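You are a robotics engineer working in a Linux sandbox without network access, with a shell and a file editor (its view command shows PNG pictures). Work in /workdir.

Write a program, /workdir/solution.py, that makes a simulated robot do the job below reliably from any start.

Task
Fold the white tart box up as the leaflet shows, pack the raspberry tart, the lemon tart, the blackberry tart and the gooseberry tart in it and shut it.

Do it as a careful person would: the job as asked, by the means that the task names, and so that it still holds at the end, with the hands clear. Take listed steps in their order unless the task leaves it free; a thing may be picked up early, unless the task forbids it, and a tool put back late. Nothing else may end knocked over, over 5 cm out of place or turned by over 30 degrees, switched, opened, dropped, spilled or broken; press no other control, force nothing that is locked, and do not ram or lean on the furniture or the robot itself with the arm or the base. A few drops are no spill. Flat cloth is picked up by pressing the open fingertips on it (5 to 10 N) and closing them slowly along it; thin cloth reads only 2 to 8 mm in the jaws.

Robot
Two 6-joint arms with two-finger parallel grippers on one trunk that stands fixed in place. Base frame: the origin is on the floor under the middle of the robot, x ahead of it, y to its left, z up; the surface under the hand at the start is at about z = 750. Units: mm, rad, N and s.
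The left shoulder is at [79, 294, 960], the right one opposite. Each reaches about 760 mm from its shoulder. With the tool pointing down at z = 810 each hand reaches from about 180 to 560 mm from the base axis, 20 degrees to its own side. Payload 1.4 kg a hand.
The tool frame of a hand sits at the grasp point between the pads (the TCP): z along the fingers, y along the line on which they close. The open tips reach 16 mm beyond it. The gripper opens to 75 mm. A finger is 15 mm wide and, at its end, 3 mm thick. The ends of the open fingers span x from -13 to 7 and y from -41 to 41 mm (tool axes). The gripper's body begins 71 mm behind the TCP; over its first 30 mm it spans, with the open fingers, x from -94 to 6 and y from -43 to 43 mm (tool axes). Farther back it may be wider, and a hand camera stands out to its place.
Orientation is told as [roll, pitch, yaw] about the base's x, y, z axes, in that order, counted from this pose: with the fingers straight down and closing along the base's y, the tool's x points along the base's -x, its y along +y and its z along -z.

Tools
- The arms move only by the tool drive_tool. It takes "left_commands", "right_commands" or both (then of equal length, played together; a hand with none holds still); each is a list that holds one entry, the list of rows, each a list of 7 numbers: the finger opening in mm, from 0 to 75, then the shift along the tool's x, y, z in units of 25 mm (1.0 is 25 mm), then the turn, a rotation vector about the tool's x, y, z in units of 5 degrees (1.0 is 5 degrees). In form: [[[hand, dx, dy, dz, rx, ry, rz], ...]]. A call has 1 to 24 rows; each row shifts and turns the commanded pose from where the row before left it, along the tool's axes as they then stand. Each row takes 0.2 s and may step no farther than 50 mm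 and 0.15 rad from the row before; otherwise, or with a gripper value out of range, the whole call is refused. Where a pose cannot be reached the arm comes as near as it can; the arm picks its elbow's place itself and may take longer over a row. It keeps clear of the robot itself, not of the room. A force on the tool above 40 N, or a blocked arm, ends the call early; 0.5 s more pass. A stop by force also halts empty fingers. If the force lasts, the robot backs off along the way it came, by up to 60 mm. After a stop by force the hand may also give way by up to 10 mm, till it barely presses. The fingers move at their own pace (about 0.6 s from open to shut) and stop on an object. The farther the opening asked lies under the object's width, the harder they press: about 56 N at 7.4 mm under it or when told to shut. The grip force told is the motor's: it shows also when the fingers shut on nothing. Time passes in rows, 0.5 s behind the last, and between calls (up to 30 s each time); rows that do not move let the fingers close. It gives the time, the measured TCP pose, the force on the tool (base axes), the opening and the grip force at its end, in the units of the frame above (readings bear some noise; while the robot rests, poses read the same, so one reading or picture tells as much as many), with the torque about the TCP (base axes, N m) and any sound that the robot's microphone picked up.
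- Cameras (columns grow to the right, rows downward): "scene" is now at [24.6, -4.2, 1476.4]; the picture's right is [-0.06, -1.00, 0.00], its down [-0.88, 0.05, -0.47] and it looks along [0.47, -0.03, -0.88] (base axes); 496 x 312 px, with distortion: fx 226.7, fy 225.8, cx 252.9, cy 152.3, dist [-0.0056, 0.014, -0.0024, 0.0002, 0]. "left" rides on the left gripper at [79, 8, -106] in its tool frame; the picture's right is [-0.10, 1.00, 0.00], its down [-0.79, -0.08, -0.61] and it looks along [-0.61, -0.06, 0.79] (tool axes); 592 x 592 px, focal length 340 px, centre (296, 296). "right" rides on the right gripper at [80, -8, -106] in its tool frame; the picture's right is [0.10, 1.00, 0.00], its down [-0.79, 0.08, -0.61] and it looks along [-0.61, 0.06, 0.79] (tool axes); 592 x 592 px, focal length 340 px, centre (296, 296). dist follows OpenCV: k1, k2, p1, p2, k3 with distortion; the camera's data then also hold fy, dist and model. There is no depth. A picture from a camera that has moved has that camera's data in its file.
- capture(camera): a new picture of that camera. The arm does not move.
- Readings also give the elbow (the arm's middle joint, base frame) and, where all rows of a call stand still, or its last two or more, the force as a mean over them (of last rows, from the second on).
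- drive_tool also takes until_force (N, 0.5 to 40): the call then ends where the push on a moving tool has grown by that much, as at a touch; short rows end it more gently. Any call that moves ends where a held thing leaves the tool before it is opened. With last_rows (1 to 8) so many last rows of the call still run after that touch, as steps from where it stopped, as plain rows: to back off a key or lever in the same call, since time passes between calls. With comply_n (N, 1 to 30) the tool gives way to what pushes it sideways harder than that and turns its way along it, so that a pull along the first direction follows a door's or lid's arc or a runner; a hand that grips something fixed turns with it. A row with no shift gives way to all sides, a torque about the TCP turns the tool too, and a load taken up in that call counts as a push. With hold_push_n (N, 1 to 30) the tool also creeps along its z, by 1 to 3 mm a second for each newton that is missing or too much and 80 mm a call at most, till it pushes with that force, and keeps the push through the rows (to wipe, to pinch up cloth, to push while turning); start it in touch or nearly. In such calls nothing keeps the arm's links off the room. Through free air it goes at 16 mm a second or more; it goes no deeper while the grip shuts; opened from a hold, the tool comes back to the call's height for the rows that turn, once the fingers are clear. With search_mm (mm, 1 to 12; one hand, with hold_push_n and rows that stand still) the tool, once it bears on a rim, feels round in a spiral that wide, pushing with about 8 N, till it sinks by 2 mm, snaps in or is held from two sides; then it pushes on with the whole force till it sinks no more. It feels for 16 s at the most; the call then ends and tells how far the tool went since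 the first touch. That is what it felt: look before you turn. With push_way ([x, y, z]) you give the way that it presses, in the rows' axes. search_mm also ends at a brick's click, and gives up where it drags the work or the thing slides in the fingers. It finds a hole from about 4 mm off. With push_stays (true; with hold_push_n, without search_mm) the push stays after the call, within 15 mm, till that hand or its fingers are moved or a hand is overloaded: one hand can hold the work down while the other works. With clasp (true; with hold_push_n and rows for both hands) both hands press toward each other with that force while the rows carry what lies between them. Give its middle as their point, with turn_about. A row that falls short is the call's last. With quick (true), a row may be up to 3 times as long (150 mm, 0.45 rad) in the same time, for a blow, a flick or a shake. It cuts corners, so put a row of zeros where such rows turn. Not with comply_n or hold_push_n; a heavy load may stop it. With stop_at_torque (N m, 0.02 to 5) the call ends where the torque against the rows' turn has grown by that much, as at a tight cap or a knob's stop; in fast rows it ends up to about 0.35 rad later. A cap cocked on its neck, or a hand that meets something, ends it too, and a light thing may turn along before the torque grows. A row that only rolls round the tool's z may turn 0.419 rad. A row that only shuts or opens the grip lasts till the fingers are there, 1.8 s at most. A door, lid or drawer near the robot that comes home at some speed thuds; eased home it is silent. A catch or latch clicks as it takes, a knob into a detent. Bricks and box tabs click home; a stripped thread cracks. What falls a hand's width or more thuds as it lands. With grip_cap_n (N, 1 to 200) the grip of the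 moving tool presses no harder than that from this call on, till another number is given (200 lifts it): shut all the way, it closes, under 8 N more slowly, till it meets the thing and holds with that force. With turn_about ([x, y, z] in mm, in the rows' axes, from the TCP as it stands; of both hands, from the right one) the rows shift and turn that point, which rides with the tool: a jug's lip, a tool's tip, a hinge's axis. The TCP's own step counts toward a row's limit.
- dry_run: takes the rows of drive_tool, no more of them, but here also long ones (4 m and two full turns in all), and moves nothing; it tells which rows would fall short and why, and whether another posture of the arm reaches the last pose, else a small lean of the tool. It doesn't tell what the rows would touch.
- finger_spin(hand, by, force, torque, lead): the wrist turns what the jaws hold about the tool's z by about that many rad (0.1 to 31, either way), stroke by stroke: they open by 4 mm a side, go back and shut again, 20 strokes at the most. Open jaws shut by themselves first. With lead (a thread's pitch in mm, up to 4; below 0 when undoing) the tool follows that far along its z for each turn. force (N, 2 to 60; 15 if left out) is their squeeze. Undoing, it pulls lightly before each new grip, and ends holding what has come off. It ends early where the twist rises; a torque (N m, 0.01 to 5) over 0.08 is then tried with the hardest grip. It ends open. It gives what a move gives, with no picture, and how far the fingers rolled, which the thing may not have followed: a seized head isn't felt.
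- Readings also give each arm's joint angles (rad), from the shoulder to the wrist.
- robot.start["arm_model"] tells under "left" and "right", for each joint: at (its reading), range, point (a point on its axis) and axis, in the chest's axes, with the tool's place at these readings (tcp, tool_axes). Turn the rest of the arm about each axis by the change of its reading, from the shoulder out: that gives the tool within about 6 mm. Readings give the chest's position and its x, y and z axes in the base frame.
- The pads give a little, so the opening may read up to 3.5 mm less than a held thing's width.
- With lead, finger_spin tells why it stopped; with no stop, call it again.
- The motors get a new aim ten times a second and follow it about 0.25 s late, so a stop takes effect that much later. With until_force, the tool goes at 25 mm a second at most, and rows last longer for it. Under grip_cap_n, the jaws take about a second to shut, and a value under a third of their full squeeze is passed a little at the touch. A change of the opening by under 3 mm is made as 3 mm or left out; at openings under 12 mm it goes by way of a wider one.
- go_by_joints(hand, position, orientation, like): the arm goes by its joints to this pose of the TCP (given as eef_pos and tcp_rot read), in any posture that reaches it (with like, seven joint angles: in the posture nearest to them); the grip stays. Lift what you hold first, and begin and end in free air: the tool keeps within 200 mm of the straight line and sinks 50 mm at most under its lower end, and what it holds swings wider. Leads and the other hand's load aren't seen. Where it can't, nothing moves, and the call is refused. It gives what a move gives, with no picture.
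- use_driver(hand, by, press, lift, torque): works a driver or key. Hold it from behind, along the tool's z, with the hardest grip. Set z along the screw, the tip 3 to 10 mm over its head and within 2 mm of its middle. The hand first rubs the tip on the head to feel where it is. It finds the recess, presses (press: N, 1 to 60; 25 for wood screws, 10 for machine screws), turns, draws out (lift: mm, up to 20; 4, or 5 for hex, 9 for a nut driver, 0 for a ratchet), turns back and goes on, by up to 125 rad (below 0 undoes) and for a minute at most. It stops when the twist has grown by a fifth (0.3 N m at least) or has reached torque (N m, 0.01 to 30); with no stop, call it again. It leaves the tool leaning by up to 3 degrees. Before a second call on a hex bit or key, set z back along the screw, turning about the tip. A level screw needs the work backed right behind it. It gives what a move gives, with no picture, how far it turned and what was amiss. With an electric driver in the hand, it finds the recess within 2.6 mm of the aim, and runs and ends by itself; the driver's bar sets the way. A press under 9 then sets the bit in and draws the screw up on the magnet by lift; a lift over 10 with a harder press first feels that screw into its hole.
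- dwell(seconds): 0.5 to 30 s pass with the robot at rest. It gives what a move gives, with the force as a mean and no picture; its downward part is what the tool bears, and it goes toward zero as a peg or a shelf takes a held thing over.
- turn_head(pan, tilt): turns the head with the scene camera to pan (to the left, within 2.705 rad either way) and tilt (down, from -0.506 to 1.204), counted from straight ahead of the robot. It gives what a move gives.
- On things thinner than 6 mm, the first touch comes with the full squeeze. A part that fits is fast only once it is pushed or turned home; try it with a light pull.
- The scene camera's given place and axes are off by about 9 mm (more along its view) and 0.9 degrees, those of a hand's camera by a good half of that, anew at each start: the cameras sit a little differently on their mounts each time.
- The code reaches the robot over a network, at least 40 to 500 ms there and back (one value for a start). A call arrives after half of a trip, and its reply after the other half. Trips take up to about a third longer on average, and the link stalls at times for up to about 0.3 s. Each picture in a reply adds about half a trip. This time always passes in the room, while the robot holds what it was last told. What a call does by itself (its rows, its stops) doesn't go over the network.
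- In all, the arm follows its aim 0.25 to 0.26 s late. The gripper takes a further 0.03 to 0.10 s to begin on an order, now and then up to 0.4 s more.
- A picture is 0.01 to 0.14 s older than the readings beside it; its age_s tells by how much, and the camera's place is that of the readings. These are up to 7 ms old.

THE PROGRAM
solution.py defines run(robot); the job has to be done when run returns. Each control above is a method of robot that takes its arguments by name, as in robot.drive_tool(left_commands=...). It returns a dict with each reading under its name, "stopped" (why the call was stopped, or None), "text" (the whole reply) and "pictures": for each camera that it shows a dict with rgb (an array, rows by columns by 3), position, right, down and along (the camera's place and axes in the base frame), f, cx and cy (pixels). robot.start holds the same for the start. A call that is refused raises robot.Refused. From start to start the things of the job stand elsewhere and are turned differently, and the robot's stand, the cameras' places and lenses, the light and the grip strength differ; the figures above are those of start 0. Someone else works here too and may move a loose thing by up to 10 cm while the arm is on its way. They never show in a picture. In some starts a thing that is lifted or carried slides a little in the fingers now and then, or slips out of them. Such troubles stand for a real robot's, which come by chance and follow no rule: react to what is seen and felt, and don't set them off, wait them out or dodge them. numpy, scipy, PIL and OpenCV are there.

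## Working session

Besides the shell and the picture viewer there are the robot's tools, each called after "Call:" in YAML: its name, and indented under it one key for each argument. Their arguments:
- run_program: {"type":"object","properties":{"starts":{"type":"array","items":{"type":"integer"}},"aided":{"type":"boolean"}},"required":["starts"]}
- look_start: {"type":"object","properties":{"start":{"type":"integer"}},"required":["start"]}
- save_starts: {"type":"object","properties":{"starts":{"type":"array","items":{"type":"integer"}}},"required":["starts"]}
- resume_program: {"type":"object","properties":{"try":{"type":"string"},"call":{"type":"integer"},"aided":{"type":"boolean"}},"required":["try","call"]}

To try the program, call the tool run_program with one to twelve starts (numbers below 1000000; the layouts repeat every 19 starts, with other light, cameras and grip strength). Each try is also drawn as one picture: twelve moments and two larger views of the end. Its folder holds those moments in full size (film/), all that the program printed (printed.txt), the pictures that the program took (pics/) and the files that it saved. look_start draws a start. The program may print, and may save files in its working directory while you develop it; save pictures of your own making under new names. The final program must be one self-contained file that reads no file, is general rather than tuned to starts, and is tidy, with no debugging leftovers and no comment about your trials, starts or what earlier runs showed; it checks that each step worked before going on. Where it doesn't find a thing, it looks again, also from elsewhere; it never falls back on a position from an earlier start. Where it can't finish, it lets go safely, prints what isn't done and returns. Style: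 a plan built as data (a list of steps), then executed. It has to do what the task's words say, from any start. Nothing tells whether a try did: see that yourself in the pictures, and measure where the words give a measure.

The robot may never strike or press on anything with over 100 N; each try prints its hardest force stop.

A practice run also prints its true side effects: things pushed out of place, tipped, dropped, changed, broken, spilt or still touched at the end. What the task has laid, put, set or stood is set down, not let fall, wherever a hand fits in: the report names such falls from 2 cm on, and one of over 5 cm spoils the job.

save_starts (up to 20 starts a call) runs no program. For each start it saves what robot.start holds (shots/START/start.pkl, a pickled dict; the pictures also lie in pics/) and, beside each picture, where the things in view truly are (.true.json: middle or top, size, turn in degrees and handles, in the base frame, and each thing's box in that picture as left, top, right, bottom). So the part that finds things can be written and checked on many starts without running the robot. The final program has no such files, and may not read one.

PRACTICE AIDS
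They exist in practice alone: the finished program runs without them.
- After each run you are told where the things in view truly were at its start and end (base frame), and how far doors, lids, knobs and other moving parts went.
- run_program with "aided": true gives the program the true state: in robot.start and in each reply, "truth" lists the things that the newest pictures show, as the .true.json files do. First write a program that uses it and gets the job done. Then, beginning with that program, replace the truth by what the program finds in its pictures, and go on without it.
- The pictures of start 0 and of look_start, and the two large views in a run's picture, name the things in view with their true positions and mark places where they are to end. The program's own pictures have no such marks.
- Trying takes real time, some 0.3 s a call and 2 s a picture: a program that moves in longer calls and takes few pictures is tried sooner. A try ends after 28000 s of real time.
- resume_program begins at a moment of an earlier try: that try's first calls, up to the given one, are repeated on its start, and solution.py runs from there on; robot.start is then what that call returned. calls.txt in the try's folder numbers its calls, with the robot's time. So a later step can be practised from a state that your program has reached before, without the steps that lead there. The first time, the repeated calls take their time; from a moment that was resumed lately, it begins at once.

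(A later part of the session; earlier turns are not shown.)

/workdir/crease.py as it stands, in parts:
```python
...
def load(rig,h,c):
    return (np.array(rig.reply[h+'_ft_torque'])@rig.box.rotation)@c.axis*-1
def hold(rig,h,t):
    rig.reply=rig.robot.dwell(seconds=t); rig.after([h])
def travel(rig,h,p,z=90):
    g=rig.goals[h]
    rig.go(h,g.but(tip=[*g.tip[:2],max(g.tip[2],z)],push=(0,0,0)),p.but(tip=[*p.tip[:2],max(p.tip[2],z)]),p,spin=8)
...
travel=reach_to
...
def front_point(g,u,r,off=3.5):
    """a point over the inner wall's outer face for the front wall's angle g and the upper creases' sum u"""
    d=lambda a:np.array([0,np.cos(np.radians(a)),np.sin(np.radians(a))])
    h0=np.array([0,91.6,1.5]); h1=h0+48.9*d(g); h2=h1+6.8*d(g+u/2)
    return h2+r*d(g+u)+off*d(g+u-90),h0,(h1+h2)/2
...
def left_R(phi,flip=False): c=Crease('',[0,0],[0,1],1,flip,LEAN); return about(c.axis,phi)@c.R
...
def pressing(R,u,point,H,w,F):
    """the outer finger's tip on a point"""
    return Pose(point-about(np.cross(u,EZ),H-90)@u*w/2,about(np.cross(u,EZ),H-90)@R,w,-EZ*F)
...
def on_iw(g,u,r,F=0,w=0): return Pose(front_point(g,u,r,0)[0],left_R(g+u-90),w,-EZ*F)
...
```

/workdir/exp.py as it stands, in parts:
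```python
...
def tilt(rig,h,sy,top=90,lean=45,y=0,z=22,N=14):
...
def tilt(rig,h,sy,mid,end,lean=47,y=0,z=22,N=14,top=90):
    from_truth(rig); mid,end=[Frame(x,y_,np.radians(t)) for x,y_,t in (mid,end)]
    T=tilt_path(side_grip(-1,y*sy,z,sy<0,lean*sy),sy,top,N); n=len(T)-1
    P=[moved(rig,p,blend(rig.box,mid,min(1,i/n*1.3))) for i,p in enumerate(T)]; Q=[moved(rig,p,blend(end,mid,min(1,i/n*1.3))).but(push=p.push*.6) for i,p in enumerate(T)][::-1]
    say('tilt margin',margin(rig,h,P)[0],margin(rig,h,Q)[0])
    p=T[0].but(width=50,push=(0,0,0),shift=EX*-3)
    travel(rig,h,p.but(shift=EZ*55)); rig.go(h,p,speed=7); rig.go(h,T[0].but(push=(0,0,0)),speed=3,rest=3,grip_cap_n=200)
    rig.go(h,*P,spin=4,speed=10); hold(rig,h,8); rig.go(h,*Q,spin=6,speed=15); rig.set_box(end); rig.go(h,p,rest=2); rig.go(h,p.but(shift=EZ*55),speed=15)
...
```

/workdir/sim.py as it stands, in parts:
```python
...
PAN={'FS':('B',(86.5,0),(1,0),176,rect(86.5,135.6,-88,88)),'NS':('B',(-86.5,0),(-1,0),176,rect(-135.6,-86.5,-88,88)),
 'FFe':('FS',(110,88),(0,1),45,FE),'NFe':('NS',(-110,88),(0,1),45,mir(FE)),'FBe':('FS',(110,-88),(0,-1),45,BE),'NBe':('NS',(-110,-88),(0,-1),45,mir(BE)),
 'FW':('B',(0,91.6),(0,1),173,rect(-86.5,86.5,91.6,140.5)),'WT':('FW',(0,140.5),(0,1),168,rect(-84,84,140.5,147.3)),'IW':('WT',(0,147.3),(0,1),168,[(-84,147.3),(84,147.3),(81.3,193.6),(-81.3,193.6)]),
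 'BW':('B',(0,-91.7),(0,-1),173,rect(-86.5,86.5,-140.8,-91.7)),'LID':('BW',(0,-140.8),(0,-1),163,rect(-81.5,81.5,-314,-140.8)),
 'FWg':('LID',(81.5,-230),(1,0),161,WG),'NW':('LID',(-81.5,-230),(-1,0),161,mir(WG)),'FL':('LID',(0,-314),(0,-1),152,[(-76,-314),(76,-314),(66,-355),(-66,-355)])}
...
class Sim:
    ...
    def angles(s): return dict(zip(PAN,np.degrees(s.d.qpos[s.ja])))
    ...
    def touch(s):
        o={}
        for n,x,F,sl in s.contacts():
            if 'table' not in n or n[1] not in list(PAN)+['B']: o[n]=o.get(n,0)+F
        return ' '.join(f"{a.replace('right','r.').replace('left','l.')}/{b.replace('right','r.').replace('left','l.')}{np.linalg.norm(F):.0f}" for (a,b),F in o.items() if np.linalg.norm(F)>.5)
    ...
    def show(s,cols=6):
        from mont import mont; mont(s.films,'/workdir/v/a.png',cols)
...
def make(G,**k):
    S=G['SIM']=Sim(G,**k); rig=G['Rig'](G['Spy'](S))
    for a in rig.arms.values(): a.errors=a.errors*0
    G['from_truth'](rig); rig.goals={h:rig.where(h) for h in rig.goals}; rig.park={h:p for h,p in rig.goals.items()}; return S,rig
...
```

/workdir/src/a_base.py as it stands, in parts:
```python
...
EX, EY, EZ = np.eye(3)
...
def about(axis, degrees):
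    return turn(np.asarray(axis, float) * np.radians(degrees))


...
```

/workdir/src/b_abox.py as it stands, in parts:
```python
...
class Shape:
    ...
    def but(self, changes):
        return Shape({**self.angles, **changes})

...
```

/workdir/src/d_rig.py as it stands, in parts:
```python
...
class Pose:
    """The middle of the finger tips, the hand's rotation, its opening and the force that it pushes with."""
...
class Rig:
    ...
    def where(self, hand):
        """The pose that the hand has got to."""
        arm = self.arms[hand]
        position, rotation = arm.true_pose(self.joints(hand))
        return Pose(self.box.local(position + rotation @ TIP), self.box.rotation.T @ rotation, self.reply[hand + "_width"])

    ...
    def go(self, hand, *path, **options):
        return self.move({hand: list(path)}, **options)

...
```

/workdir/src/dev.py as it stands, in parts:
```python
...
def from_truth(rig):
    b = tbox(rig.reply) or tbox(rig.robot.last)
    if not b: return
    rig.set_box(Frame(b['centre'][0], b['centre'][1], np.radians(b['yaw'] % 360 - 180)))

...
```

Call:
resume_program:
  try: "039_start14"
  call: 132
  aided: true

```text
start 14: the program ran to its end; ended at 416 s after 24 calls; force stops 0; side effects: none; picture: runs/041_start14/film.png
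truly, at the start (base frame, mm): white tart box middle [350.0, -206.0, 751.0], turned 161.0 degrees; raspberry tart middle [378.0, 179.0, 763.0], turned -114.0 degrees; white tart box inside top [349.0, -208.0, 753.0], turned 161.0 degrees; lemon tart middle [343.0, 100.0, 763.0], turned -114.0 degrees; blackberry tart middle [456.0, 145.0, 763.0], turned -114.0 degrees; gooseberry tart middle [422.0, 66.0, 763.0], turned -114.0 degrees; small baking sheet middle [400.0, 123.0, 755.0], turned -114.0 degrees; white tart box right front ear middle [284.0, -59.0, 751.0], turned to -0.0 degrees (shut 90.0, open 0.0); white tart box right side middle [245.0, -170.0, 751.0], turned to 0.0 degrees (shut 90.0, open 0.0); white tart box front wall middle [388.0, -96.0, 751.0], turned to -0.0 degrees (shut 90.0, open 0.0); white tart box wall top middle [397.0, -70.0, 751.0], turned to -0.0 degrees (shut 90.0, open 0.0); white tart box inner wall middle [406.0, -44.0, 751.0], turned to 0.0 degrees (shut 90.0, open 0.0); white tart box right back ear middle [207.0, -279.0, 751.0], turned to 0.0 degrees (shut 90.0, open 0.0); white tart box left front ear middle [493.0, -131.0, 751.0], turned to -0.0 degrees (shut 90.0, open 0.0); white tart box left side middle [455.0, -242.0, 751.0], turned to 0.0 degrees (shut 90.0, open 0.0); white tart box back wall middle [312.0, -316.0, 751.0], turned to -0.0 degrees (shut 90.0, open 0.0)
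truly, at the end (base frame, mm): white tart box middle [390.0, -342.0, 752.0], turned -172.0 degrees; raspberry tart middle [378.0, 179.0, 763.0], turned -114.0 degrees; white tart box inside top [390.0, -344.0, 753.0], turned -172.0 degrees; lemon tart middle [343.0, 100.0, 763.0], turned -114.0 degrees; blackberry tart middle [456.0, 145.0, 763.0], turned -114.0 degrees; gooseberry tart middle [422.0, 66.0, 763.0], turned -114.0 degrees; white tart box inner wall middle [372.0, -205.0, 807.0], turned to 50.9 degrees (shut 90.0, open 0.0); white tart box front wall middle [375.0, -231.0, 765.0], turned to 33.5 degrees (shut 90.0, open 0.0); white tart box right front ear middle [312.0, -254.0, 782.0], turned to 70.8 degrees (shut 90.0, open 0.0); white tart box left front ear middle [440.0, -242.0, 781.0], turned to 81.9 degrees (shut 90.0, open 0.0); white tart box left side middle [481.0, -330.0, 776.0], turned to 78.4 degrees (shut 90.0, open 0.0); white tart box right side middle [298.0, -354.0, 775.0], turned to 74.9 degrees (shut 90.0, open 0.0); white tart box left back ear middle [466.0, -425.0, 781.0], turned to 81.5 degrees (shut 90.0, open 0.0); white tart box right back ear middle [336.0, -442.0, 782.0], turned to 81.4 degrees (shut 90.0, open 0.0); white tart box back wall middle [405.0, -457.0, 751.0], turned to -0.0 degrees (shut 90.0, open 0.0); small baking sheet middle [400.0, 123.0, 755.0], turned -114.0 degrees
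truly, parts that move: white tart box right front ear turns from 90 (shut) to 0 (open) degrees: -0 at the start, -0 to 88.4 on the way, 70.8 at the end; white tart box right side turns from 90 (shut) to 0 (open) degrees: 0 at the start, 0 to 92.1 on the way, 74.9 at the end; white tart box front wall turns from 90 (shut) to 0 (open) degrees: -0 at the start, -0 to 72.5 on the way, 33.5 at the end; white tart box wall top turns from 90 (shut) to 0 (open) degrees: -0 at the start, -0.1 to 15.6 on the way, 4.8 at the end; white tart box inner wall turns from 90 (shut) to 0 (open) degrees: 0 at the start, 0 to 93.1 on the way, 50.9 at the end; white tart box right back ear turns from 90 (shut) to 0 (open) degrees: 0 at the start, 0 to 81.6 on the way, 81.4 at the end; white tart box left front ear turns from 90 (shut) to 0 (open) degrees: -0 at the start, -0 to 85.1 on the way, 81.9 at the end; white tart box left side turns from 90 (shut) to 0 (open) degrees: 0 at the start, 0 to 80.1 on the way, 78.4 at the end
```

```bash
cd /workdir; S='s/ M\[([^,]*),[^ ]*/ Mx\1/; s/ (FBe|NBe)[0-9]+//g; s/ (FFe8[12]|FS80|NFe8[12]|NS75)//g' ./lg 60
```

```text
/workdir/runs/041_start14
#133 r g[-92,16,120] e[-0.8,-1.0,-0.3] w49 F[0,0,-1] r[0,0,0] Mx-4 G0 B385,-269,752,5 
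#134 r g[-93,20,84] e[-5.4,-1.1,0.3] w49 F[0,0,1] r[0,1,0] Mx-7 G0 B385,-269,752,5 
  sight 0.86 76 tip[-98.7, 17.0, 85.1] vs truth[-4.8, 4.6, 0.8] yaw-0.9 tilt[0.2, -0.2]
#136 r g[-93,20,24] e[-3.9,1.3,1.1] w49 F[1,-1,0] r[0,1,0] Mx-6 G0 B385,-269,752,5 
#137 r g[-93,20,24] e[3.0,2.4,2.0] w2 F[3,-3,4] r[1,-1,0] Mx-3 G53 B381,-269,751,4 NS88 
#138 r g[-84,20,24] e[3.5,1.6,1.8] w2 F[-4,1,7] r[1,-2,0] Mx-21 G54 B390,-268,751,5 NS92 
#139 r g[-84,46,61] e[12.0,10.4,0.2] w2 F[-2,-2,13] r[3,-3,2] Mx92 G53 B396,-244,799,4 tilt31 BW-2 FW31 NFe88 NS92 
#140 r g[-84,95,76] e[8.0,3.7,3.0] w2 F[1,4,16] r[0,-2,1] Mx55 G52 B388,-213,839,-2 tilt72 BW-2 FFe85 FS79 FW72 NFe88 NS87 
#141 r g[-84,95,76] e[7.3,2.4,3.3] w2 F[1,3,18] r[0,-2,1] Mx56 G53 B387,-215,839,-3 tilt72 BW-2 FFe85 FS79 FW72 NFe87 NS86 
#142 r g[-84,20,24] e[7.9,-2.5,2.1] w2 F[-2,2,12] r[0,-2,-1] Mx-88 G53 B394,-275,751,2 FS79 FW40 NFe88 NS92 
#143 r g[-93,20,104] e[2.8,-0.7,-1.1] w40 F[-1,-1,-3] r[0,-1,0] Mx-4 G0 B385,-271,752,5 FS79 FW39 NS73 
#144 r g[0,192,86] e[-3.1,0.4,0.7] w59 F[-1,-2,2] r[0,1,0] Mx0 G0 B385,-271,752,5 FS79 FW39 NS73 
#145 r g[0,154,54] e[-3.9,-0.3,-1.3] w59 F[3,5,-2] r[0,0,0] Mx3 G0 B385,-271,752,5 FS79 FW39 NS73 
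#146 r g[0,138,68] e[-2.5,-0.4,-2.0] w2 F[3,4,-2] r[0,0,0] Mx-4 G53 B386,-275,753,5 tilt1 FS79 FW46 IW4 NS73 WT4 
#147 r g[0,102,78] e[-2.8,-2.6,-0.9] w2 F[1,3,3] r[-1,0,0] Mx-15 G53 B387,-278,752,6 FS78 FW62 IW30 NS73 WT15 
#148 r g[0,81,67] e[-1.2,-1.8,-4.0] w2 F[-4,4,6] r[-1,0,0] Mx0 G53 B389,-282,751,6 FS78 FW60 IW75 NS73 WT16 
#149 r g[0,81,67] e[-1.1,-1.9,-4.0] w2 F[-3,4,6] r[-1,0,0] Mx-2 G53 B389,-282,751,6 FS78 FW60 IW76 NS73 WT16 
#150 r g[0,72,58] e[-2.9,-1.3,-2.1] w17 F[1,1,1] r[0,0,0] Mx13 G2 B388,-286,751,6 FS78 FW59 IW83 NS73 WT14 
#151 r g[0,60,50] e[-4.0,3.9,2.3] w32 F[2,2,4] r[2,0,0] Mx23 G3 B388,-288,751,7 FS78 FW55 IW88 NFe80 NS73 WT13 
#152 r g[0,50,45] e[-4.6,15.6,5.0] w38 F[-1,2,7] r[5,1,0] Mx29 G3 B386,-292,752,6 FS78 FW43 IW93 NFe72 WT13 
#153 r g[0,45,41] e[-12.0,0.4,-4.6] w44 F[-3,-1,1] r[0,2,0] Mx4 G0 B390,-341,751,8 FS78 FW33 IW53 NFe71 WT5 
#154 r g[0,45,41] e[-11.9,-1.6,-4.6] w44 F[-2,-1,0] r[0,2,0] Mx7 G0 B390,-342,752,8 FS78 FW34 IW52 NFe71 WT5 
#155 r g[0,80,70] e[-2.2,-1.4,1.8] w60 F[-4,-2,0] r[0,0,0] Mx7 G0 B390,-342,752,8 FS78 FW34 IW51 NFe71 WT5 
#156 r g[0,90,110] e[3.9,-0.4,0.9] w60 F[1,-1,-3] r[0,-1,0] Mx7 G0 B390,-342,752,8 FS78 FW34 IW51 NFe71 WT5 
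```

```bash
cd /workdir; cat sim.py; cat s8.py
```

```text
"""own offline stand-in (mujoco) for trying motions; not the real simulator"""
import mujoco, numpy as np, pickle, cv2, runpy, os, sys
from scipy.spatial.transform import Rotation as Ro
f=lambda v:' '.join('%.6g'%x for x in np.ravel(v))
def rect(x0,x1,y0,y1): return [(x0,y0),(x1,y0),(x1,y1),(x0,y1)]
mir=lambda P:[(-x,y) for x,y in P]
FE=[(89.5,88),(134,88),(134,127),(124,147.2),(89.5,147.2)]; BE=[(89.5,-88),(134,-88),(134,-124),(124,-144.6),(89.5,-144.6)]
WG=[(81.5,-147),(97,-153),(110,-168),(123,-192),(123,-291),(83,-308),(81.5,-308)]
# name: parent, hinge point, outward, crease length, polygon
PAN={'FS':('B',(86.5,0),(1,0),176,rect(86.5,135.6,-88,88)),'NS':('B',(-86.5,0),(-1,0),176,rect(-135.6,-86.5,-88,88)),
 'FFe':('FS',(110,88),(0,1),45,FE),'NFe':('NS',(-110,88),(0,1),45,mir(FE)),'FBe':('FS',(110,-88),(0,-1),45,BE),'NBe':('NS',(-110,-88),(0,-1),45,mir(BE)),
 'FW':('B',(0,91.6),(0,1),173,rect(-86.5,86.5,91.6,140.5)),'WT':('FW',(0,140.5),(0,1),168,rect(-84,84,140.5,147.3)),'IW':('WT',(0,147.3),(0,1),168,[(-84,147.3),(84,147.3),(81.3,193.6),(-81.3,193.6)]),
 'BW':('B',(0,-91.7),(0,-1),173,rect(-86.5,86.5,-140.8,-91.7)),'LID':('BW',(0,-140.8),(0,-1),163,rect(-81.5,81.5,-314,-140.8)),
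 'FWg':('LID',(81.5,-230),(1,0),161,WG),'NW':('LID',(-81.5,-230),(-1,0),161,mir(WG)),'FL':('LID',(0,-314),(0,-1),152,[(-76,-314),(76,-314),(66,-355),(-66,-355)])}
LONG={'NS':'right side','FS':'left side','NFe':'right front ear','FFe':'left front ear','NBe':'right back ear','FBe':'left back ear','FW':'front wall','WT':'wall top','IW':'inner wall','BW':'back wall','LID':'lid','NW':'right lid wing','FWg':'left lid wing','FL':'lid flap'}
class Sim:
    class Refused(Exception): pass
    def __init__(s,G,box=(350,-206,-19),ang={},rest={},mu=1.,mut=.5,muc=.4,k=.33,err=0,seed=0,imp=150,rho=170,latched=False):
        s.G=G; st=pickle.load(open('/workdir/shots/14/start.pkl','rb')); s.ch={h:G['Chain'](st,h) for h in ('left','right')}; C=G['Chain']
        rng=np.random.default_rng(seed); s.off={h:err*rng.normal(size=6)*[.0015,.001,.001,.003,.003,.003] for h in s.ch}
        meshes=''; 
        def mesh(n,P):
            nonlocal meshes; meshes+=f'<mesh name="{n}" vertex="{f(np.array(P)/1e3)}"/>'
        def panel(n,P):
            mesh(n,[(x,y,z) for x,y in P for z in (-1.5,1.5)]); o=f'<geom name="{n}" type="mesh" mesh="{n}" density="{rho}" friction="{muc}" contype="1" conaffinity="1"/>'
            for c,(par,p,u,L,Q) in PAN.items():
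                if par==n: o+=f'<body name="{c}"><joint name="{c}" pos="{f([p[0]/1e3,p[1]/1e3,0])}" axis="{f([u[1],-u[0],0])}" stiffness="{k*L/176}" damping="{.003*L/176}" armature="2e-5"/>{panel(c,Q)}</body>'
            return o
        world=f'<geom name="table" type="plane" size="2 2 1" pos="0 0 .75" friction="{mut}" priority="1"/><body name="B" pos="{f([box[0]/1e3,box[1]/1e3,.7516])}" euler="0 0 {np.radians(box[2])}"><freejoint/>{panel("B",rect(-86.5,86.5,-91.7,91.6))}</body>'
        act=eq=pairs=''; kp=1/(C.GIVE+C.HIDDEN_GIVE); I=[.3,.3,.15,.01,.01,.004]
        for sg,nm in ((1,'a'),(-1,'b')):
            sec=lambda z,x0,x1,t:[(x,sg*y,16-z) for x in (x0,x1) for y in (0,t)]
            mesh('t'+nm,sec(0,-4,6,2)+sec(20,-20,6,5.2)); mesh('m'+nm,sec(20,-20,6,5.2)+sec(40,-40,6,10)); mesh('u'+nm,sec(40,-40,6,10)+sec(66,-94,6,18)+sec(87,-94,6,19))
        for h,c in s.ch.items():
            o=''
            for i in range(6):
                o+=f'<body gravcomp="1"><inertial pos="{f(c.points[i]/1e3)}" mass=".01" diaginertia="1e-5 1e-5 1e-5"/><joint name="{h}{i}" pos="{f(c.points[i]/1e3)}" axis="{f(c.axes[i])}" ref="{c.at[i]}" armature="{I[i]}" damping="{kp[i]*.07}" frictionloss="{C.FRICTION[i]/C.GIVE[i]}" solreffriction=".004 1" solimpfriction=".99 .99 .001"/>'
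                act+=f'<position joint="{h}{i}" kp="{kp[i]}"/>'
            g=f'contype="2" conaffinity="1" priority="2" friction="{mu}" mass=".02"'
            o+=f'<body name="{h}" gravcomp="1" pos="{f(c.tcp/1e3)}" quat="{f(Ro.from_matrix(c.tool).as_quat()[[3,0,1,2]])}"><geom name="{h}palm" type="box" pos="-.044 0 -.086" size=".05 .043 .015" {g}/><geom name="{h}motor" type="box" pos="-.044 0 -.14" size=".031 .031 .04" {g}/><geom name="{h}cam" type="box" pos=".08 0 -.11" size=".015 .015 .015" {g}/>'
            for sg,nm in ((1,'a'),(-1,'b')):
                o+=f'<body gravcomp="1"><joint name="{h}{nm}" type="slide" axis="0 {sg} 0" range="0 .0375" armature=".5" damping="60" frictionloss="1.5" solreffriction=".004 1" solimpfriction=".99 .99 .001"/>'+''.join(f'<geom name="{h}{p}{nm}" type="mesh" mesh="{p}{nm}" {g}/>' for p in 'tmu')+'</body>'
                pairs+=f'<pair geom1="table" geom2="{h}t{nm}" friction="1.3 1.3"/>'
            world+=o+'</body>'*7; eq+=f'<joint joint1="{h}a" joint2="{h}b" solref=".004 1" solimp=".99 .99 .001"/>'
        for h in s.ch: act+=f'<position joint="{h}a" kp="30400" forcerange="-112 112"/>'
        eq+='<connect name="latch" body1="IW" body2="B" anchor="0 .194 0" active="false" solref=".02 1"/>'
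        s.m=m=mujoco.MjModel.from_xml_string(f'<mujoco><compiler angle="radian"/><option timestep=".002" cone="elliptic" impratio="{imp}" integrator="implicitfast"/><default><geom solref=".004 1" solimp=".97 .995 .001"/><pair solref=".004 1" solimp=".97 .995 .001"/></default><asset>{meshes}</asset><worldbody>{world}</worldbody><contact>{pairs}<exclude body1="B" body2="IW"/><exclude body1="FW" body2="IW"/></contact><equality>{eq}</equality><actuator>{act}</actuator></mujoco>')
        m.eq_data[2][3:6]=[0,.0848,.002]
        s.d=d=mujoco.MjData(m); s.ja=np.array([m.joint(n).qposadr[0] for n in PAN]); s.aa={h:np.array([m.joint(f'{h}{i}').qposadr[0] for i in range(6)]) for h in s.ch}; s.ga={h:m.joint(h+'a').qposadr[0] for h in s.ch}
        for n,a in zip(PAN,s.ja): d.qpos[a]=np.radians(ang.get(n,0)); m.qpos_spring[a]=np.radians(rest.get(n,ang.get(n,0)))
        d.eq_active[2]=latched; s.cmd={}; s.q={}; s.w={}; s.cap={}; s.hist=[]; s.films=[]; s.sound=''
        for j,(h,c) in enumerate(s.ch.items()):
            s.cmd[h]=np.array([230.,400-800*j,930]),G['DOWN']; s.q[h]=c.inverse(*s.cmd[h],c.at); d.qpos[s.aa[h]]=s.q[h]; s.w[h]=75; s.cap[h]=200; d.qpos[s.ga[h]]=d.qpos[s.ga[h]+1]=.0375
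        s.peak=0; s.every=0; s.wait(.3); s.start=dict(st,**s.reply())
        for h in s.ch:
            pic=dict(st['pictures'][h]); p0,r0=G['read_pose'](st,h); p,r=G['read_pose'](s.start,h); T=r@r0.T
            pic['position']=p+T@(pic['position']-p0)
            for k_ in ('right','down','along'): pic[k_]=T@pic[k_]
            s.start['pictures']=dict(s.start['pictures'],**{h:pic})
    def tick(s):
        m,d=s.m,s.d; s.hist.append(({h:q.copy() for h,q in s.q.items()},dict(s.w),{h:d.qpos[s.ga[h]]*2e3 for h in s.ch})); s.hist=s.hist[-14:]
        q,w,_=s.hist[-min(10,len(s.hist))]; old=s.hist[0][2]
        for j,h in enumerate(s.ch):
            d.ctrl[6*j:6*j+6]=q[h]+s.off[h]; now=d.qpos[s.ga[h]]*2e3; t=w[h] if w[h]>0 else -5.4
            m.actuator_forcerange[12+j,0]=-2*min(s.cap[h],56)
            if s.cap[h]<56 and s.slow.get(h): t=max(t,old[h]-s.cap[h]/7.6-.4)
            elif s.cap[h]<56 and d.actuator_force[12+j]<-1.9*s.cap[h] and abs(old[h]-now)<1: s.slow[h]=1
            if w[h]>now: s.slow[h]=0
            d.ctrl[12+j]=t/2e3
        mujoco.mj_step(m,d,10)
        a=d.qpos[s.ja]; r=m.qpos_spring[s.ja]; t=.6*a-.05*np.clip(a/.3,-1,1); r+=np.where(t>r,t-r,np.where(a<r-.05,a+.05-r,0))*.02/3; m.qpos_spring[s.ja]=r
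        A=s.angles()
        if not d.eq_active[2] and A['FW']>80 and A['WT']+A['IW']>172: d.eq_active[2]=1; s.sound='click'
        if s.every and round(d.time/.02)%round(s.every/.02)==0: s.snap()
    slow={}
    def wait(s,t):
        for _ in range(round(t/.02)): s.tick()
    def angles(s): return dict(zip(PAN,np.degrees(s.d.qpos[s.ja])))
    def contacts(s,h=None):
        o=[]; F=np.zeros(6)
        for i,c in enumerate(s.d.contact):
            n=s.m.geom(c.geom1).name,s.m.geom(c.geom2).name; mujoco.mj_contactForce(s.m,s.d,i,F)
            if F[0]>.01: o.append((n,c.pos*1e3,c.frame.reshape(3,3).T@F[:3],np.hypot(F[1],F[2])/F[0]))
        return o
    def wrench(s,h,p):
        F=np.zeros(3); M=np.zeros(3)
        for n,x,fo,_ in s.contacts():
            sg=n[1].startswith(h)-n[0].startswith(h); F+=sg*fo; M+=sg*np.cross(x-p,fo)/1e3
        return F,M
    def reply(s,stopped=None):
        d=s.d; r={'stopped':stopped,'text':s.sound,'t':d.time,'pictures':{}}; s.sound=''; del r['pictures']; C=s.G['Chain']
        for j,(h,c) in enumerate(s.ch.items()):
            q=d.qpos[s.aa[h]]-s.off[h]+d.actuator_force[6*j:6*j+6]*C.HIDDEN_GIVE; p,R=c.forward(q)[:2]; F,M=s.wrench(h,p)
            r.update({h+'_eef_pos':p,h+'_tcp_rot':Ro.from_matrix(R@s.G['DOWN']).as_euler('xyz'),h+'_joint angles':np.insert(q,2,0),h+'_width':max(d.qpos[s.ga[h]]*2e3,0),h+'_contact_force':F,h+'_ft_torque':M,h+'_gripper_force':max(-d.actuator_force[12+j]/2,0)})
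        R=d.body('B').xmat.reshape(3,3)
        r['truth']=[dict(name='white tart box',centre=d.body('B').xpos*1e3,yaw=np.degrees(np.arctan2(R[1,0],R[0,0]))+180,tilt=round(np.degrees(np.arccos(min(R[2,2],1)))))]+[dict(name='white tart box '+LONG[k],now=v) for k,v in s.angles().items()]
        return r
    def drive_tool(s,left_commands=None,right_commands=None,grip_cap_n=None,**o):
        R={h:c[0] for h,c in (('left',left_commands),('right',right_commands)) if c}; turn=s.G['turn']; s.wait(.1)
        if grip_cap_n:
            for h in R: s.cap[h]=grip_cap_n
        for i in range(len(next(iter(R.values())))):
            a=dict(s.q); b={}
            for h in R:
                row=np.array(R[h][i]); p,r=s.cmd[h]; s.cmd[h]=p+r@row[1:4]*25,r@turn(row[4:]*np.radians(5)); b[h]=s.ch[h].inverse(*s.cmd[h],a[h]); s.w[h]=row[0]
            for k in range(10):
                for h in R: s.q[h]=a[h]+(b[h]-a[h])*(k+1)/10
                s.tick()
            F=max(np.linalg.norm(s.wrench(h,0)[0]) for h in s.ch); s.peak=max(s.peak,F)
        s.wait(.5); return s.reply()
    def dwell(s,seconds): s.wait(seconds); return s.reply()
    def capture(s,camera): s.wait(.3); return dict(s.reply(),pictures=s.start['pictures'])
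    def touch(s):
        o={}
        for n,x,F,sl in s.contacts():
            if 'table' not in n or n[1] not in list(PAN)+['B']: o[n]=o.get(n,0)+F
        return ' '.join(f"{a.replace('right','r.').replace('left','l.')}/{b.replace('right','r.').replace('left','l.')}{np.linalg.norm(F):.0f}" for (a,b),F in o.items() if np.linalg.norm(F)>.5)
    views=[(0,0)]; centre=(0,60,40); zoom=1.; size=(200,300)
    def snap(s):
        m,d=s.m,s.d
        if not hasattr(s,'fr'): R=d.body('B').xmat.reshape(3,3).copy(); s.fr=d.body('B').xpos*1e3,R
        ims=[]
        for az,el in s.views:
            V=(Ro.from_euler('z',az,degrees=True)*Ro.from_euler('x',-el,degrees=True)).as_matrix(); im=np.full((*s.size,3),255,np.uint8); L=[]
            for g in range(1,m.ngeom):
                P=m.mesh_vert[m.mesh_vertadr[m.geom_dataid[g]]:][:m.mesh_vertnum[m.geom_dataid[g]]] if m.geom_type[g]==7 else np.array([[x,y,z] for x in(-1,1) for y in(-1,1) for z in(-1,1)])*m.geom_size[g]
                P=(((P@d.geom_xmat[g].reshape(3,3).T+d.geom_xpos[g])*1e3-s.fr[0])@s.fr[1]-s.centre)@V; n=m.geom(g).name
                col=(200,0,0) if n[:4]=='left' else (0,0,220) if n[:5]=='right' else (0,150,0) if n[-1]=='e' else (0,140,220) if n in('FWg','NW','FL') else (170,170,170) if n in ('FS','NS') else (0,0,0)
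                cv2.polylines(im,[cv2.convexHull(((P[:,[0,2]]*[1,-1]*s.zoom+np.array(s.size[::-1])/2)*8).astype(np.int32))],True,col,1,cv2.LINE_AA,3)
            ims.append(im)
        im=np.vstack(ims); cv2.putText(im,'%.1f'%d.time,(2,12),0,.45,(0,0,0),1); cv2.rectangle(im,(0,0),im.shape[1::-1],(120,120,120)); s.films.append(im)
    def show(s,cols=6):
        from mont import mont; mont(s.films,'/workdir/v/a.png',cols)
def load(quiet=False):
    import glob
    src='\n\n'.join(open('/workdir/'+x).read() for x in sorted(glob.glob('src/[a-z]_*.py',root_dir='/workdir'))+['src/dev.py','crease.py']); G={'__name__':'__main__'}; exec(compile(src,'sol','exec'),G)
    G['checkpoint']=lambda *a,**k:None; G['REC']=False; G['say']=(lambda *a:None) if quiet else (lambda *a:print(*a,'|',G['SIM'].touch())); return G
def make(G,**k):
    S=G['SIM']=Sim(G,**k); rig=G['Rig'](G['Spy'](S))
    for a in rig.arms.values(): a.errors=a.errors*0
    G['from_truth'](rig); rig.goals={h:rig.where(h) for h in rig.goals}; rig.park={h:p for h,p in rig.goals.items()}; return S,rig
def pmap(fn,jobs):
    import multiprocessing as mp
    with mp.get_context('fork').Pool(2) as p: return p.starmap(fn,jobs,1)
from sim import *
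G=load(); globals().update(G); h='right'
S,rig=make(G,box=(390,-260,5),ang={'FS':76,'NS':74,'FFe':82,'NFe':82,'FBe':82,'NBe':82})
S.centre=(0,100,60); S.views=[(90,0)]; S.zoom=1.1; S.size=(150,170)
try:
  lift_front(rig)
  S.every=2.4
  G['LEAN']=25; front_up(rig)
  inner_wall(rig)
  G['LEAN']=0; straddle(rig,STR)
finally: S.show(8)
```

```bash
cd /workdir; python3 - <<'E'
s=open('sim.py').read()
s=s.replace("a=d.qpos[s.ja]; r=m.qpos_spring[s.ja]; t=.6*a-.05*np.clip(a/.3,-1,1); r+=np.where(t>r,t-r,np.where(a<r-.05,a+.05-r,0))*.02/3; m.qpos_spring[s.ja]=r",
"a=d.qpos[s.ja]; r=m.qpos_spring[s.ja]; t=.64*(a-.21); r+=np.where(t>r,t-r,np.where(a<r-.21,.64*(a+.21-r),0))*.02/2.; m.qpos_spring[s.ja]=r\n        s.top=np.maximum(s.top,np.degrees(a)); m.jnt_stiffness[s.jid]=s.k0*np.interp(s.top,[20,35],[14.9,13.6])/(12+.36*(np.maximum(s.top,20)-12))")
s=s.replace("d.eq_active[2]=latched;","s.jid=np.array([m.joint(n).id for n in PAN]); s.k0=m.jnt_stiffness[s.jid].copy(); s.top=np.degrees(m.qpos_spring[s.ja])/.64+12\n        d.eq_active[2]=latched;")
s=s.replace("k=.33,","k=.72,")
open('sim.py','w').write(s)
E
cat >> crease.py <<'E'
def fold_over(rig,g0,r=26,x=0,F=10,drag=.42,lead=6):
    h='right'; R=left_R(0)
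    at=lambda g,u,F=0,w=0,r=r,dy=0:on_iw(g,u,r,F,w).but(shift=[x,-dy,0],push=[0,-F*drag,-F])
    T0=max(g0,55); turned=lambda p:p.but(rotation=left_R(T0-90))
    travel(rig,h,turned(at(g0,0,0,60,75)),130); rig.go(h,turned(at(g0,0,0,60)),speed=8); rig.go(h,turned(at(g0,0,0,20)),at(T0,0),rest=4,grip_cap_n=200)
    rig.go(h,at(64,15),at(70,40),at(72,60,2),spin=4,speed=8); rig.go(h,at(80,66,F*.7,dy=lead/2),at(90,62,F,dy=lead),spin=3,speed=4); hold(rig,h,3)
    for g,u,H,w in ((90,75,140,16),(90,90,125,30),(90,110,105,40),(88,130,90,45),(84,148,90,45)):
        k=np.interp(u,[90,150],[1,-.5])
        rig.go(h,pressing(R,EY,front_point(g,u,r+2,2)[0]+[x,-lead*max(k,0),0],H,w,F).but(push=[0,-F*drag*k,-F]),spin=3,speed=4)
    hold(rig,h,7)
    rig.go(h,*[pressing(R,EY,front_point(g,u,r+2,2)[0]+EX*x,90,45,F) for g,u,F in ((80,120,5),(65,100,2),(50,80,0))],speed=6); rig.go(h,rig.goals[h].but(shift=[0,10,30]))
def straddle(rig,g0,u0,r=32,F=10,drag=.42,lead=6,x=0):
    h='right'; from_truth(rig); P=[]
    for g,u,f,w,ph,k in ((g0,u0-4,0,75,-10,0),((g0+90)/2,u0,.5,75,-10,1),(88,u0+10,1,66,-10,1),(90,115,1,56,-10,.7),(90,135,.8,42,-8,0),(90,155,.5,27,-4,0),(90,175,.2,13,0,0)):
        p=front_point(g,u,r,2)[0]+[x,-lead*k*f,0]; P.append(Pose(p+about(EX,ph)@EY*w/2,left_R(ph),w,[0,-F*f*drag*k,-F*f]))
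    travel(rig,h,P[0].but(shift=EZ*25),110); rig.go(h,P[0],speed=5)
    for p in P[1:]: rig.go(h,p,speed=2.5,grip_cap_n=200)
    rig.go(h,P[-1].but(width=0),rest=4)
    rig.go(h,P[-1].but(width=40,push=(0,0,0)),rest=2); rig.go(h,rig.goals[h].but(shift=EZ*70),speed=12)
E
cat > s10.py <<'E'
from sim import *
G=load(); globals().update(G); h='right'
S,rig=make(G,box=(385,-270,5),ang={'FS':79,'NS':73,'FFe':82,'NFe':82,'FBe':82,'NBe':82,'FW':39})
S.centre=(0,90,60); S.views=[(90,0)]; S.zoom=1.3; S.size=(160,170); G['LEAN']=20
import re
G['say']=lambda *a:print(re.sub(r' (M\[\S*|r\[\S*|.Be\d+)','',' '.join(map(str,a))),'|',S.touch())
try:
  S.every=2.6
  fold_over(rig,39); A=S.angles()
  straddle(rig,A['FW'],A['WT']+A['IW'])
finally: S.show(8)
E
python3 s10.py
```

```text
#1 r g[0,193,84] e[0.0,0.0,-0.0] w60 F[0,0,0] G0 B384,-269,751,5 FFe82 FS79 FW38 NFe82 NS73   | 
#2 r g[0,155,53] e[0.0,-0.0,0.0] w60 F[0,0,0] G0 B384,-269,751,5 FFe82 FS79 FW38 NFe82 NS73   | 
#3 r g[0,138,68] e[3.1,-1.5,1.6] w0 F[0,-12,2] G42 B383,-281,754,3 tilt2 FFe82 FS79 FW46 FWg1 IW5 NFe82 NS73 WT4   | IW/r.ta56 IW/r.tb68
#4 r g[0,88,74] e[7.0,0.4,3.4] w1 F[1,-8,-8] G49 B396,-252,750,6 FFe89 FS79 FW87 IW22 NFe97 NS73 WT23   | IW/r.ta63 IW/r.tb71
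#5 r g[0,59,68] e[5.7,-4.1,0.3] w1 F[18,0,31] G49 B394,-276,751,1 tilt1 FFe95 FS82 FW91 IW22 NFe103 NS76 WT39   | FFe/WT1 NFe/IW2 IW/r.ta67 IW/r.tb50
#6 r g[0,59,68] e[9.8,-3.2,5.5] w1 F[-6,0,3] G49 B399,-285,761,-8 tilt7 BW1 FFe91 FS81 FW83 IW19 NFe95 NS78 NW2 WT52   | IW/r.ta66 IW/r.tb63
#7 r g[0,50,59] e[7.0,-9.7,-6.8] w17 F[-5,3,9] G7 B391,-283,751,-9 FFe98 FS85 FW91 IW23 NFe109 NS84 WT61   | FFe/FW2 FFe/WT1 FFe/IW1 NFe/IW3 IW/r.ta13 IW/r.tb4
#8 r g[0,41,49] e[5.4,-13.1,-7.2] w30 F[3,0,7] G3 B386,-289,751,-12 FFe96 FS88 FW91 IW26 NFe97 NS88 WT76   | FFe/FW1 FFe/WT1 FFe/IW1 NFe/FW1 NFe/IW2 IW/r.ta8
#9 r g[0,37,41] e[-2.4,-6.2,-3.1] w40 F[4,-1,7] G1 B374,-280,751,-14 FFe93 FS90 FW91 IW24 NFe93 NS90 WT87   | FFe/WT2 NFe/WT2 NFe/IW1 IW/r.ta8
#10 r g[0,41,38] e[-9.4,1.8,-2.8] w45 F[-3,2,7] G0 B360,-260,751,-16 FFe90 FS90 FW91 IW31 NFe92 NS90 WT90   | FFe/WT4 NFe/WT8 IW/r.ta8
#11 r g[0,49,32] e[-9.8,5.7,-3.4] w45 F[1,-2,5] G0 B355,-244,751,-17 FFe90 FS90 FW90 IW35 NFe91 NS90 WT91   | FFe/WT3 NFe/WT7 IW/r.ta5
#12 r g[0,49,32] e[-12.5,4.5,-5.8] w45 F[0,0,0] G0 B353,-227,751,-17 FFe82 FS79 FW50 IW12 NFe82 NS73 WT49   | 
#13 r g[0,84,68] e[-0.2,-0.0,-0.4] w45 F[0,0,0] G0 B353,-227,751,-17 FFe82 FS79 FW50 IW12 NFe82 NS73 WT49   | 
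#14 r g[0,94,98] e[0.0,0.0,-0.0] w45 F[0,0,0] G0 B353,-227,751,-17 FFe82 FS79 FW50 IW12 NFe82 NS73 WT49   | 
#15 r g[0,154,95] e[-0.0,0.0,-0.0] w75 F[0,0,0] G0 B353,-227,751,-17 FFe82 FS79 FW50 IW12 NFe82 NS73 WT49   | 
#16 r g[0,154,70] e[-0.0,-0.0,0.0] w75 F[0,0,0] G0 B353,-227,751,-17 FFe82 FS79 FW50 IW12 NFe82 NS73 WT49   | 
#17 r g[0,121,73] e[-5.4,-9.3,-2.9] w75 F[0,0,0] G0 B341,-253,751,-16 FFe82 FS79 FW56 IW14 NFe82 NS73 WT53   | 
#18 r g[0,87,63] e[-13.3,-19.2,-4.0] w66 F[-2,1,3] G0 B330,-267,751,-15 FFe85 FS80 FW69 IW21 NFe92 NS76 WT68   | FFe/IW1 NFe/IW1 IW/r.tb4
#19 r g[0,79,37] e[-17.0,-29.1,2.4] w56 F[-7,5,14] G1 B324,-263,750,-18 FFe89 FS89 FW80 IW30 NFe107 NS92 WT80   | B/NFe5 FFe/IW1 NS/IW4 NFe/IW16 NBe/BW3 IW/r.tb16
#20 r g[0,82,29] e[-15.0,-28.9,8.0] w42 F[-12,11,30] G3 B323,-246,750,-27 FFe91 FS87 FW88 IW39 LID1 NFe110 NS92 WT71   | B/NFe10 NS/IW13 NFe/IW45 NBe/BW7 IW/r.tb34
#21 r g[0,83,23] e[-1.3,-2.7,1.2] w28 F[-2,3,7] G4 B340,-223,751,-29 FFe89 FS90 FW89 IW56 NFe89 NS90 WT92   | FFe/WT5 NFe/WT9 FW/r.ma8 IW/r.tb8
#22 r g[0,87,19] e[-1.9,2.4,1.4] w14 F[-3,1,6] G6 B346,-223,751,-25 FFe90 FS90 FW90 IW84 NFe90 NS90 WT93  click | FFe/WT10 NFe/WT10 FW/r.ma10 IW/r.tb9
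#23 r g[0,87,19] e[-0.4,1.9,1.3] w9 F[-1,0,4] G56 B358,-228,751,-17 FFe90 FS90 FW90 IW88 NFe90 NS90 WT93   | FFe/WT8 NFe/WT8 FW/r.ta25 FW/r.ma31 IW/r.tb28 IW/r.mb28
#24 r g[0,87,19] e[-0.6,1.7,1.2] w40 F[0,0,0] G1 B358,-228,751,-17 FFe89 FS90 FW89 IW82 NFe89 NS90 WT90   | FFe/WT3 FFe/IW1 NFe/WT3 NFe/IW1
#25 r g[0,87,89] e[-1.2,1.1,-0.1] w40 F[0,0,0] G0 B358,-228,751,-17 FFe89 FS90 FW89 IW82 NFe89 NS90 WT90   | FFe/WT2 FFe/IW2 NFe/WT2 NFe/IW2
```

```bash
cd /workdir; ./x 041 143 <<'E'
global LEAN
LEAN=20
fold_over(rig,39,F=12); A=angles(rig.reply)
straddle(rig,A['FW'],min(max(A['WT']+A['IW'],60),100))
E
```

```text
runs/041_start14/ck_at_143.pkl
fake ok
```

Call:
resume_program:
  try: "041_start14"
  call: 143
  aided: true

```text
start 14: the program crashed; ended at 379 s after 1 calls; force stops 1, the hardest at 50 N; side effects: none; picture: runs/042_start14/film.png
truly, at the start (base frame, mm): white tart box middle [350.0, -206.0, 751.0], turned 161.0 degrees; raspberry tart middle [378.0, 179.0, 763.0], turned -114.0 degrees; white tart box inside top [349.0, -208.0, 753.0], turned 161.0 degrees; lemon tart middle [343.0, 100.0, 763.0], turned -114.0 degrees; blackberry tart middle [456.0, 145.0, 763.0], turned -114.0 degrees; gooseberry tart middle [422.0, 66.0, 763.0], turned -114.0 degrees; small baking sheet middle [400.0, 123.0, 755.0], turned -114.0 degrees; white tart box right front ear middle [284.0, -59.0, 751.0], turned to -0.0 degrees (shut 90.0, open 0.0); white tart box right side middle [245.0, -170.0, 751.0], turned to 0.0 degrees (shut 90.0, open 0.0); white tart box front wall middle [388.0, -96.0, 751.0], turned to -0.0 degrees (shut 90.0, open 0.0); white tart box wall top middle [397.0, -70.0, 751.0], turned to -0.0 degrees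 (shut 90.0, open 0.0); white tart box inner wall middle [406.0, -44.0, 751.0], turned to 0.0 degrees (shut 90.0, open 0.0); white tart box right back ear middle [207.0, -279.0, 751.0], turned to 0.0 degrees (shut 90.0, open 0.0); white tart box left front ear middle [493.0, -131.0, 751.0], turned to -0.0 degrees (shut 90.0, open 0.0); white tart box left side middle [455.0, -242.0, 751.0], turned to 0.0 degrees (shut 90.0, open 0.0); white tart box back wall middle [312.0, -316.0, 751.0], turned to -0.0 degrees (shut 90.0, open 0.0)
truly, at the end (base frame, mm): white tart box middle [376.0, -263.0, 752.0], turned -179.0 degrees; raspberry tart middle [378.0, 179.0, 763.0], turned -114.0 degrees; white tart box inside top [376.0, -265.0, 753.0], turned -179.0 degrees; lemon tart middle [343.0, 100.0, 763.0], turned -114.0 degrees; blackberry tart middle [456.0, 145.0, 763.0], turned -114.0 degrees; gooseberry tart middle [422.0, 66.0, 763.0], turned -114.0 degrees; white tart box right front ear middle [309.0, -172.0, 783.0], turned to 81.7 degrees (shut 90.0, open 0.0); white tart box inner wall middle [373.0, -94.0, 768.0], turned to 0.8 degrees (shut 90.0, open 0.0); white tart box wall top middle [373.0, -120.0, 762.0], turned to 1.0 degrees (shut 90.0, open 0.0); white tart box front wall middle [374.0, -148.0, 756.0], turned to 11.1 degrees (shut 90.0, open 0.0); white tart box left front ear middle [437.0, -170.0, 781.0], turned to 81.3 degrees (shut 90.0, open 0.0); white tart box right side middle [283.0, -265.0, 775.0], turned to 75.0 degrees (shut 90.0, open 0.0); white tart box left side middle [467.0, -262.0, 776.0], turned to 79.9 degrees (shut 90.0, open 0.0); white tart box left back ear middle [442.0, -355.0, 781.0], turned to 81.3 degrees (shut 90.0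, open 0.0); small baking sheet middle [400.0, 123.0, 755.0], turned -114.0 degrees; white tart box back wall middle [378.0, -380.0, 752.0], turned to -0.2 degrees (shut 90.0, open 0.0)
truly, parts that move: white tart box right front ear turns from 90 (shut) to 0 (open) degrees: -0 at the start, -0 to 88.1 on the way, 81.7 at the end; white tart box right side turns from 90 (shut) to 0 (open) degrees: 0 at the start, 0 to 92.1 on the way, 75 at the end; white tart box front wall turns from 90 (shut) to 0 (open) degrees: -0 at the start, -0 to 31.3 on the way, 11.1 at the end; white tart box wall top turns from 90 (shut) to 0 (open) degrees: -0 at the start, -0.1 to 1 on the way, 1 at the end; white tart box inner wall turns from 90 (shut) to 0 (open) degrees: 0 at the start, 0 to 0.8 on the way, 0.8 at the end; white tart box right back ear turns from 90 (shut) to 0 (open) degrees: 0 at the start, 0 to 81.6 on the way, 81.4 at the end; white tart box left front ear turns from 90 (shut) to 0 (open) degrees: -0 at the start, -0 to 82.3 on the way, 81.3 at the end; white tart box left side turns from 90 (shut) to 0 (open) degrees: 0 at the start, 0 to 80.1 on the way, 79.9 at the end
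Traceback (most recent call last):
  File "solution.py", line 1122, in run
    fold_over(rig,39,F=12); A=angles(rig.reply)
    ~~~~~~~~~^^^^^^^^^^^^^
  File "solution.py", line 1103, in fold_over
    travel(rig,h,turned(at(g0,0,0,60,75)),130); rig.go(h,turned(at(g0,0,0,60)),speed=8); rig.go(h,turned(at(g0,0,0,20)),at(T0,0),rest=4,grip_cap_n=200)
    ~~~~~~^^^^^^^^^^^^^^^^^^^^^^^^^^^^^^^^^^^^
  File "solution.py", line 858, in reach_to
    rig.go(h,a,*mid,b,p,spin=7.5)
    ~~~~~~^^^^^^^^^^^^^^^^^^^^^^^
  File "solution.py", line 673, in go
    return self.move({hand: list(path)}, **options)
           ~~~~~~~~~^^^^^^^^^^^^^^^^^^^^^^^^^^^^^^^
  File "solution.py", line 656, in move
    raise Trouble(f"the {short[0]} arm is in the robot's own way")
<run_path>.Trouble: the right arm is in the robot's own way
```

```bash
cd /workdir; S='s/ M\[([^,]*),[^ ]*/ Mx\1/; s/ (FBe|NBe)[0-9]+//g; s/ (FFe8[12]|FS79|NFe8[12]|NS73)//g' ./lg 60
```

```text
/workdir/runs/042_start14
#144 r g[-31,149,131] e[0.0,0.0,0.0] w52 F[-6,-5,0] r[0,0,0] Mx10 G0 B376,-263,752,1 FS80 FW11 NS75 WT1  right hand out of reach, approached as far as the arm can: row 13 (row 13: joint 4 at its end (
    return self.move({hand: list(path)}, **options)
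           ~~~~~~~~~^^^^^^^^^^^^^^^^^^^^^^^^^^^^^^^
  File "solution.py", line 656, in move
    raise Trouble(f"the {short[0]} arm is in the robot's own way")
<run_path>.Trouble: the right arm is in the robot's own way
```

```bash
cd /workdir; tail -28 runs/041_start14/calls.txt | cut -c1-150; echo; tail -8 runs/042_start14/calls.txt | cut -c1-200; head -3 runs/042_start14/calls.txt | cut -c1-200
```

```text
129 333.2 s drive_tool
130 335.2 s drive_tool
131 337.1 s drive_tool
132 339.9 s drive_tool
133 345.8 s drive_tool
134 347.8 s drive_tool
135 347.9 s capture
136 350.1 s drive_tool
137 352.1 s drive_tool
138 353.1 s drive_tool
139 356.7 s drive_tool
140 360.5 s drive_tool
141 369.1 s dwell
142 373.0 s drive_tool
143 376.0 s drive_tool
144 381.0 s drive_tool
145 383.0 s drive_tool
146 385.2 s drive_tool
147 389.6 s drive_tool
148 393.2 s drive_tool
149 396.9 s dwell
150 398.5 s drive_tool
151 401.0 s drive_tool
152 402.9 s drive_tool
153 404.3 s drive_tool
154 411.9 s dwell
155 414.9 s drive_tool
156 415.9 s drive_tool

137 352.1 s drive_tool
138 353.1 s drive_tool
139 356.7 s drive_tool
140 360.5 s drive_tool
141 369.1 s dwell
142 373.2 s drive_tool
143 376.2 s drive_tool
144 379.4 s drive_tool
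1 2.4 s drive_tool
2 2.5 s capture
3 5.2 s drive_tool
```

```bash
cd /workdir; ./x 039 132 <<'E'
global LEAN
tilt(rig,h,-1,1,40,20,78)
LEAN=20
fold_over(rig,41,F=12); A=angles(rig.reply)
straddle(rig,A['FW'],min(max(A['WT']+A['IW'],60),100))
E
```

```text
runs/039_start14/ck_at_132.pkl
fake ok
```

Call:
resume_program:
  try: "039_start14"
  call: 132
  aided: true

```text
start 14: the program ran to its end; ended at 443 s after 37 calls; force stops 2, the hardest at 48 N; side effects: none; picture: runs/043_start14/film.png
truly, at the start (base frame, mm): white tart box middle [350.0, -206.0, 751.0], turned 161.0 degrees; raspberry tart middle [378.0, 179.0, 763.0], turned -114.0 degrees; white tart box inside top [349.0, -208.0, 753.0], turned 161.0 degrees; lemon tart middle [343.0, 100.0, 763.0], turned -114.0 degrees; blackberry tart middle [456.0, 145.0, 763.0], turned -114.0 degrees; gooseberry tart middle [422.0, 66.0, 763.0], turned -114.0 degrees; small baking sheet middle [400.0, 123.0, 755.0], turned -114.0 degrees; white tart box right front ear middle [284.0, -59.0, 751.0], turned to -0.0 degrees (shut 90.0, open 0.0); white tart box right side middle [245.0, -170.0, 751.0], turned to 0.0 degrees (shut 90.0, open 0.0); white tart box front wall middle [388.0, -96.0, 751.0], turned to -0.0 degrees (shut 90.0, open 0.0); white tart box wall top middle [397.0, -70.0, 751.0], turned to -0.0 degrees (shut 90.0, open 0.0); white tart box inner wall middle [406.0, -44.0, 751.0], turned to 0.0 degrees (shut 90.0, open 0.0); white tart box right back ear middle [207.0, -279.0, 751.0], turned to 0.0 degrees (shut 90.0, open 0.0); white tart box left front ear middle [493.0, -131.0, 751.0], turned to -0.0 degrees (shut 90.0, open 0.0); white tart box left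 side middle [455.0, -242.0, 751.0], turned to 0.0 degrees (shut 90.0, open 0.0); white tart box back wall middle [312.0, -316.0, 751.0], turned to -0.0 degrees (shut 90.0, open 0.0)
truly, at the end (base frame, mm): white tart box middle [396.0, -355.0, 752.0], turned -172.0 degrees; raspberry tart middle [378.0, 179.0, 763.0], turned -114.0 degrees; white tart box inside top [396.0, -357.0, 753.0], turned -172.0 degrees; lemon tart middle [343.0, 100.0, 763.0], turned -114.0 degrees; blackberry tart middle [456.0, 145.0, 763.0], turned -114.0 degrees; gooseberry tart middle [422.0, 66.0, 763.0], turned -114.0 degrees; white tart box inner wall middle [378.0, -231.0, 813.0], turned to 60.2 degrees (shut 90.0, open 0.0); white tart box wall top middle [377.0, -227.0, 788.0], turned to 1.3 degrees (shut 90.0, open 0.0); white tart box left front ear middle [444.0, -255.0, 781.0], turned to 82.0 degrees (shut 90.0, open 0.0); white tart box right front ear middle [318.0, -273.0, 783.0], turned to 81.6 degrees (shut 90.0, open 0.0); white tart box left side middle [485.0, -342.0, 776.0], turned to 80.3 degrees (shut 90.0, open 0.0); white tart box right side middle [304.0, -368.0, 775.0], turned to 74.9 degrees (shut 90.0, open 0.0); white tart box left back ear middle [472.0, -438.0, 780.0], turned to 81.4 degrees (shut 90.0, open 0.0); white tart box right back ear middle [343.0, -456.0, 782.0], turned to 81.3 degrees (shut 90.0, open 0.0); small baking sheet middle [400.0, 123.0, 755.0], turned -114.0 degrees; white tart box back wall middle [412.0, -470.0, 752.0], turned to -0.0 degrees (shut 90.0, open 0.0)
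truly, parts that move: white tart box right front ear turns from 90 (shut) to 0 (open) degrees: -0 at the start, -0 to 104.1 on the way, 81.6 at the end; white tart box right side turns from 90 (shut) to 0 (open) degrees: 0 at the start, 0 to 92.1 on the way, 74.9 at the end; white tart box front wall turns from 90 (shut) to 0 (open) degrees: -0 at the start, -0 to 91.2 on the way, 43.7 at the end; white tart box wall top turns from 90 (shut) to 0 (open) degrees: -0 at the start, -0.1 to 15 on the way, 1.3 at the end; white tart box inner wall turns from 90 (shut) to 0 (open) degrees: 0 at the start, 0 to 98.2 on the way, 60.2 at the end; white tart box right back ear turns from 90 (shut) to 0 (open) degrees: 0 at the start, 0 to 81.6 on the way, 81.3 at the end; white tart box left front ear turns from 90 (shut) to 0 (open) degrees: -0 at the start, -0 to 93.9 on the way, 82 at the end; white tart box left side turns from 90 (shut) to 0 (open) degrees: 0 at the start, 0 to 81 on the way, 80.3 at the end
```

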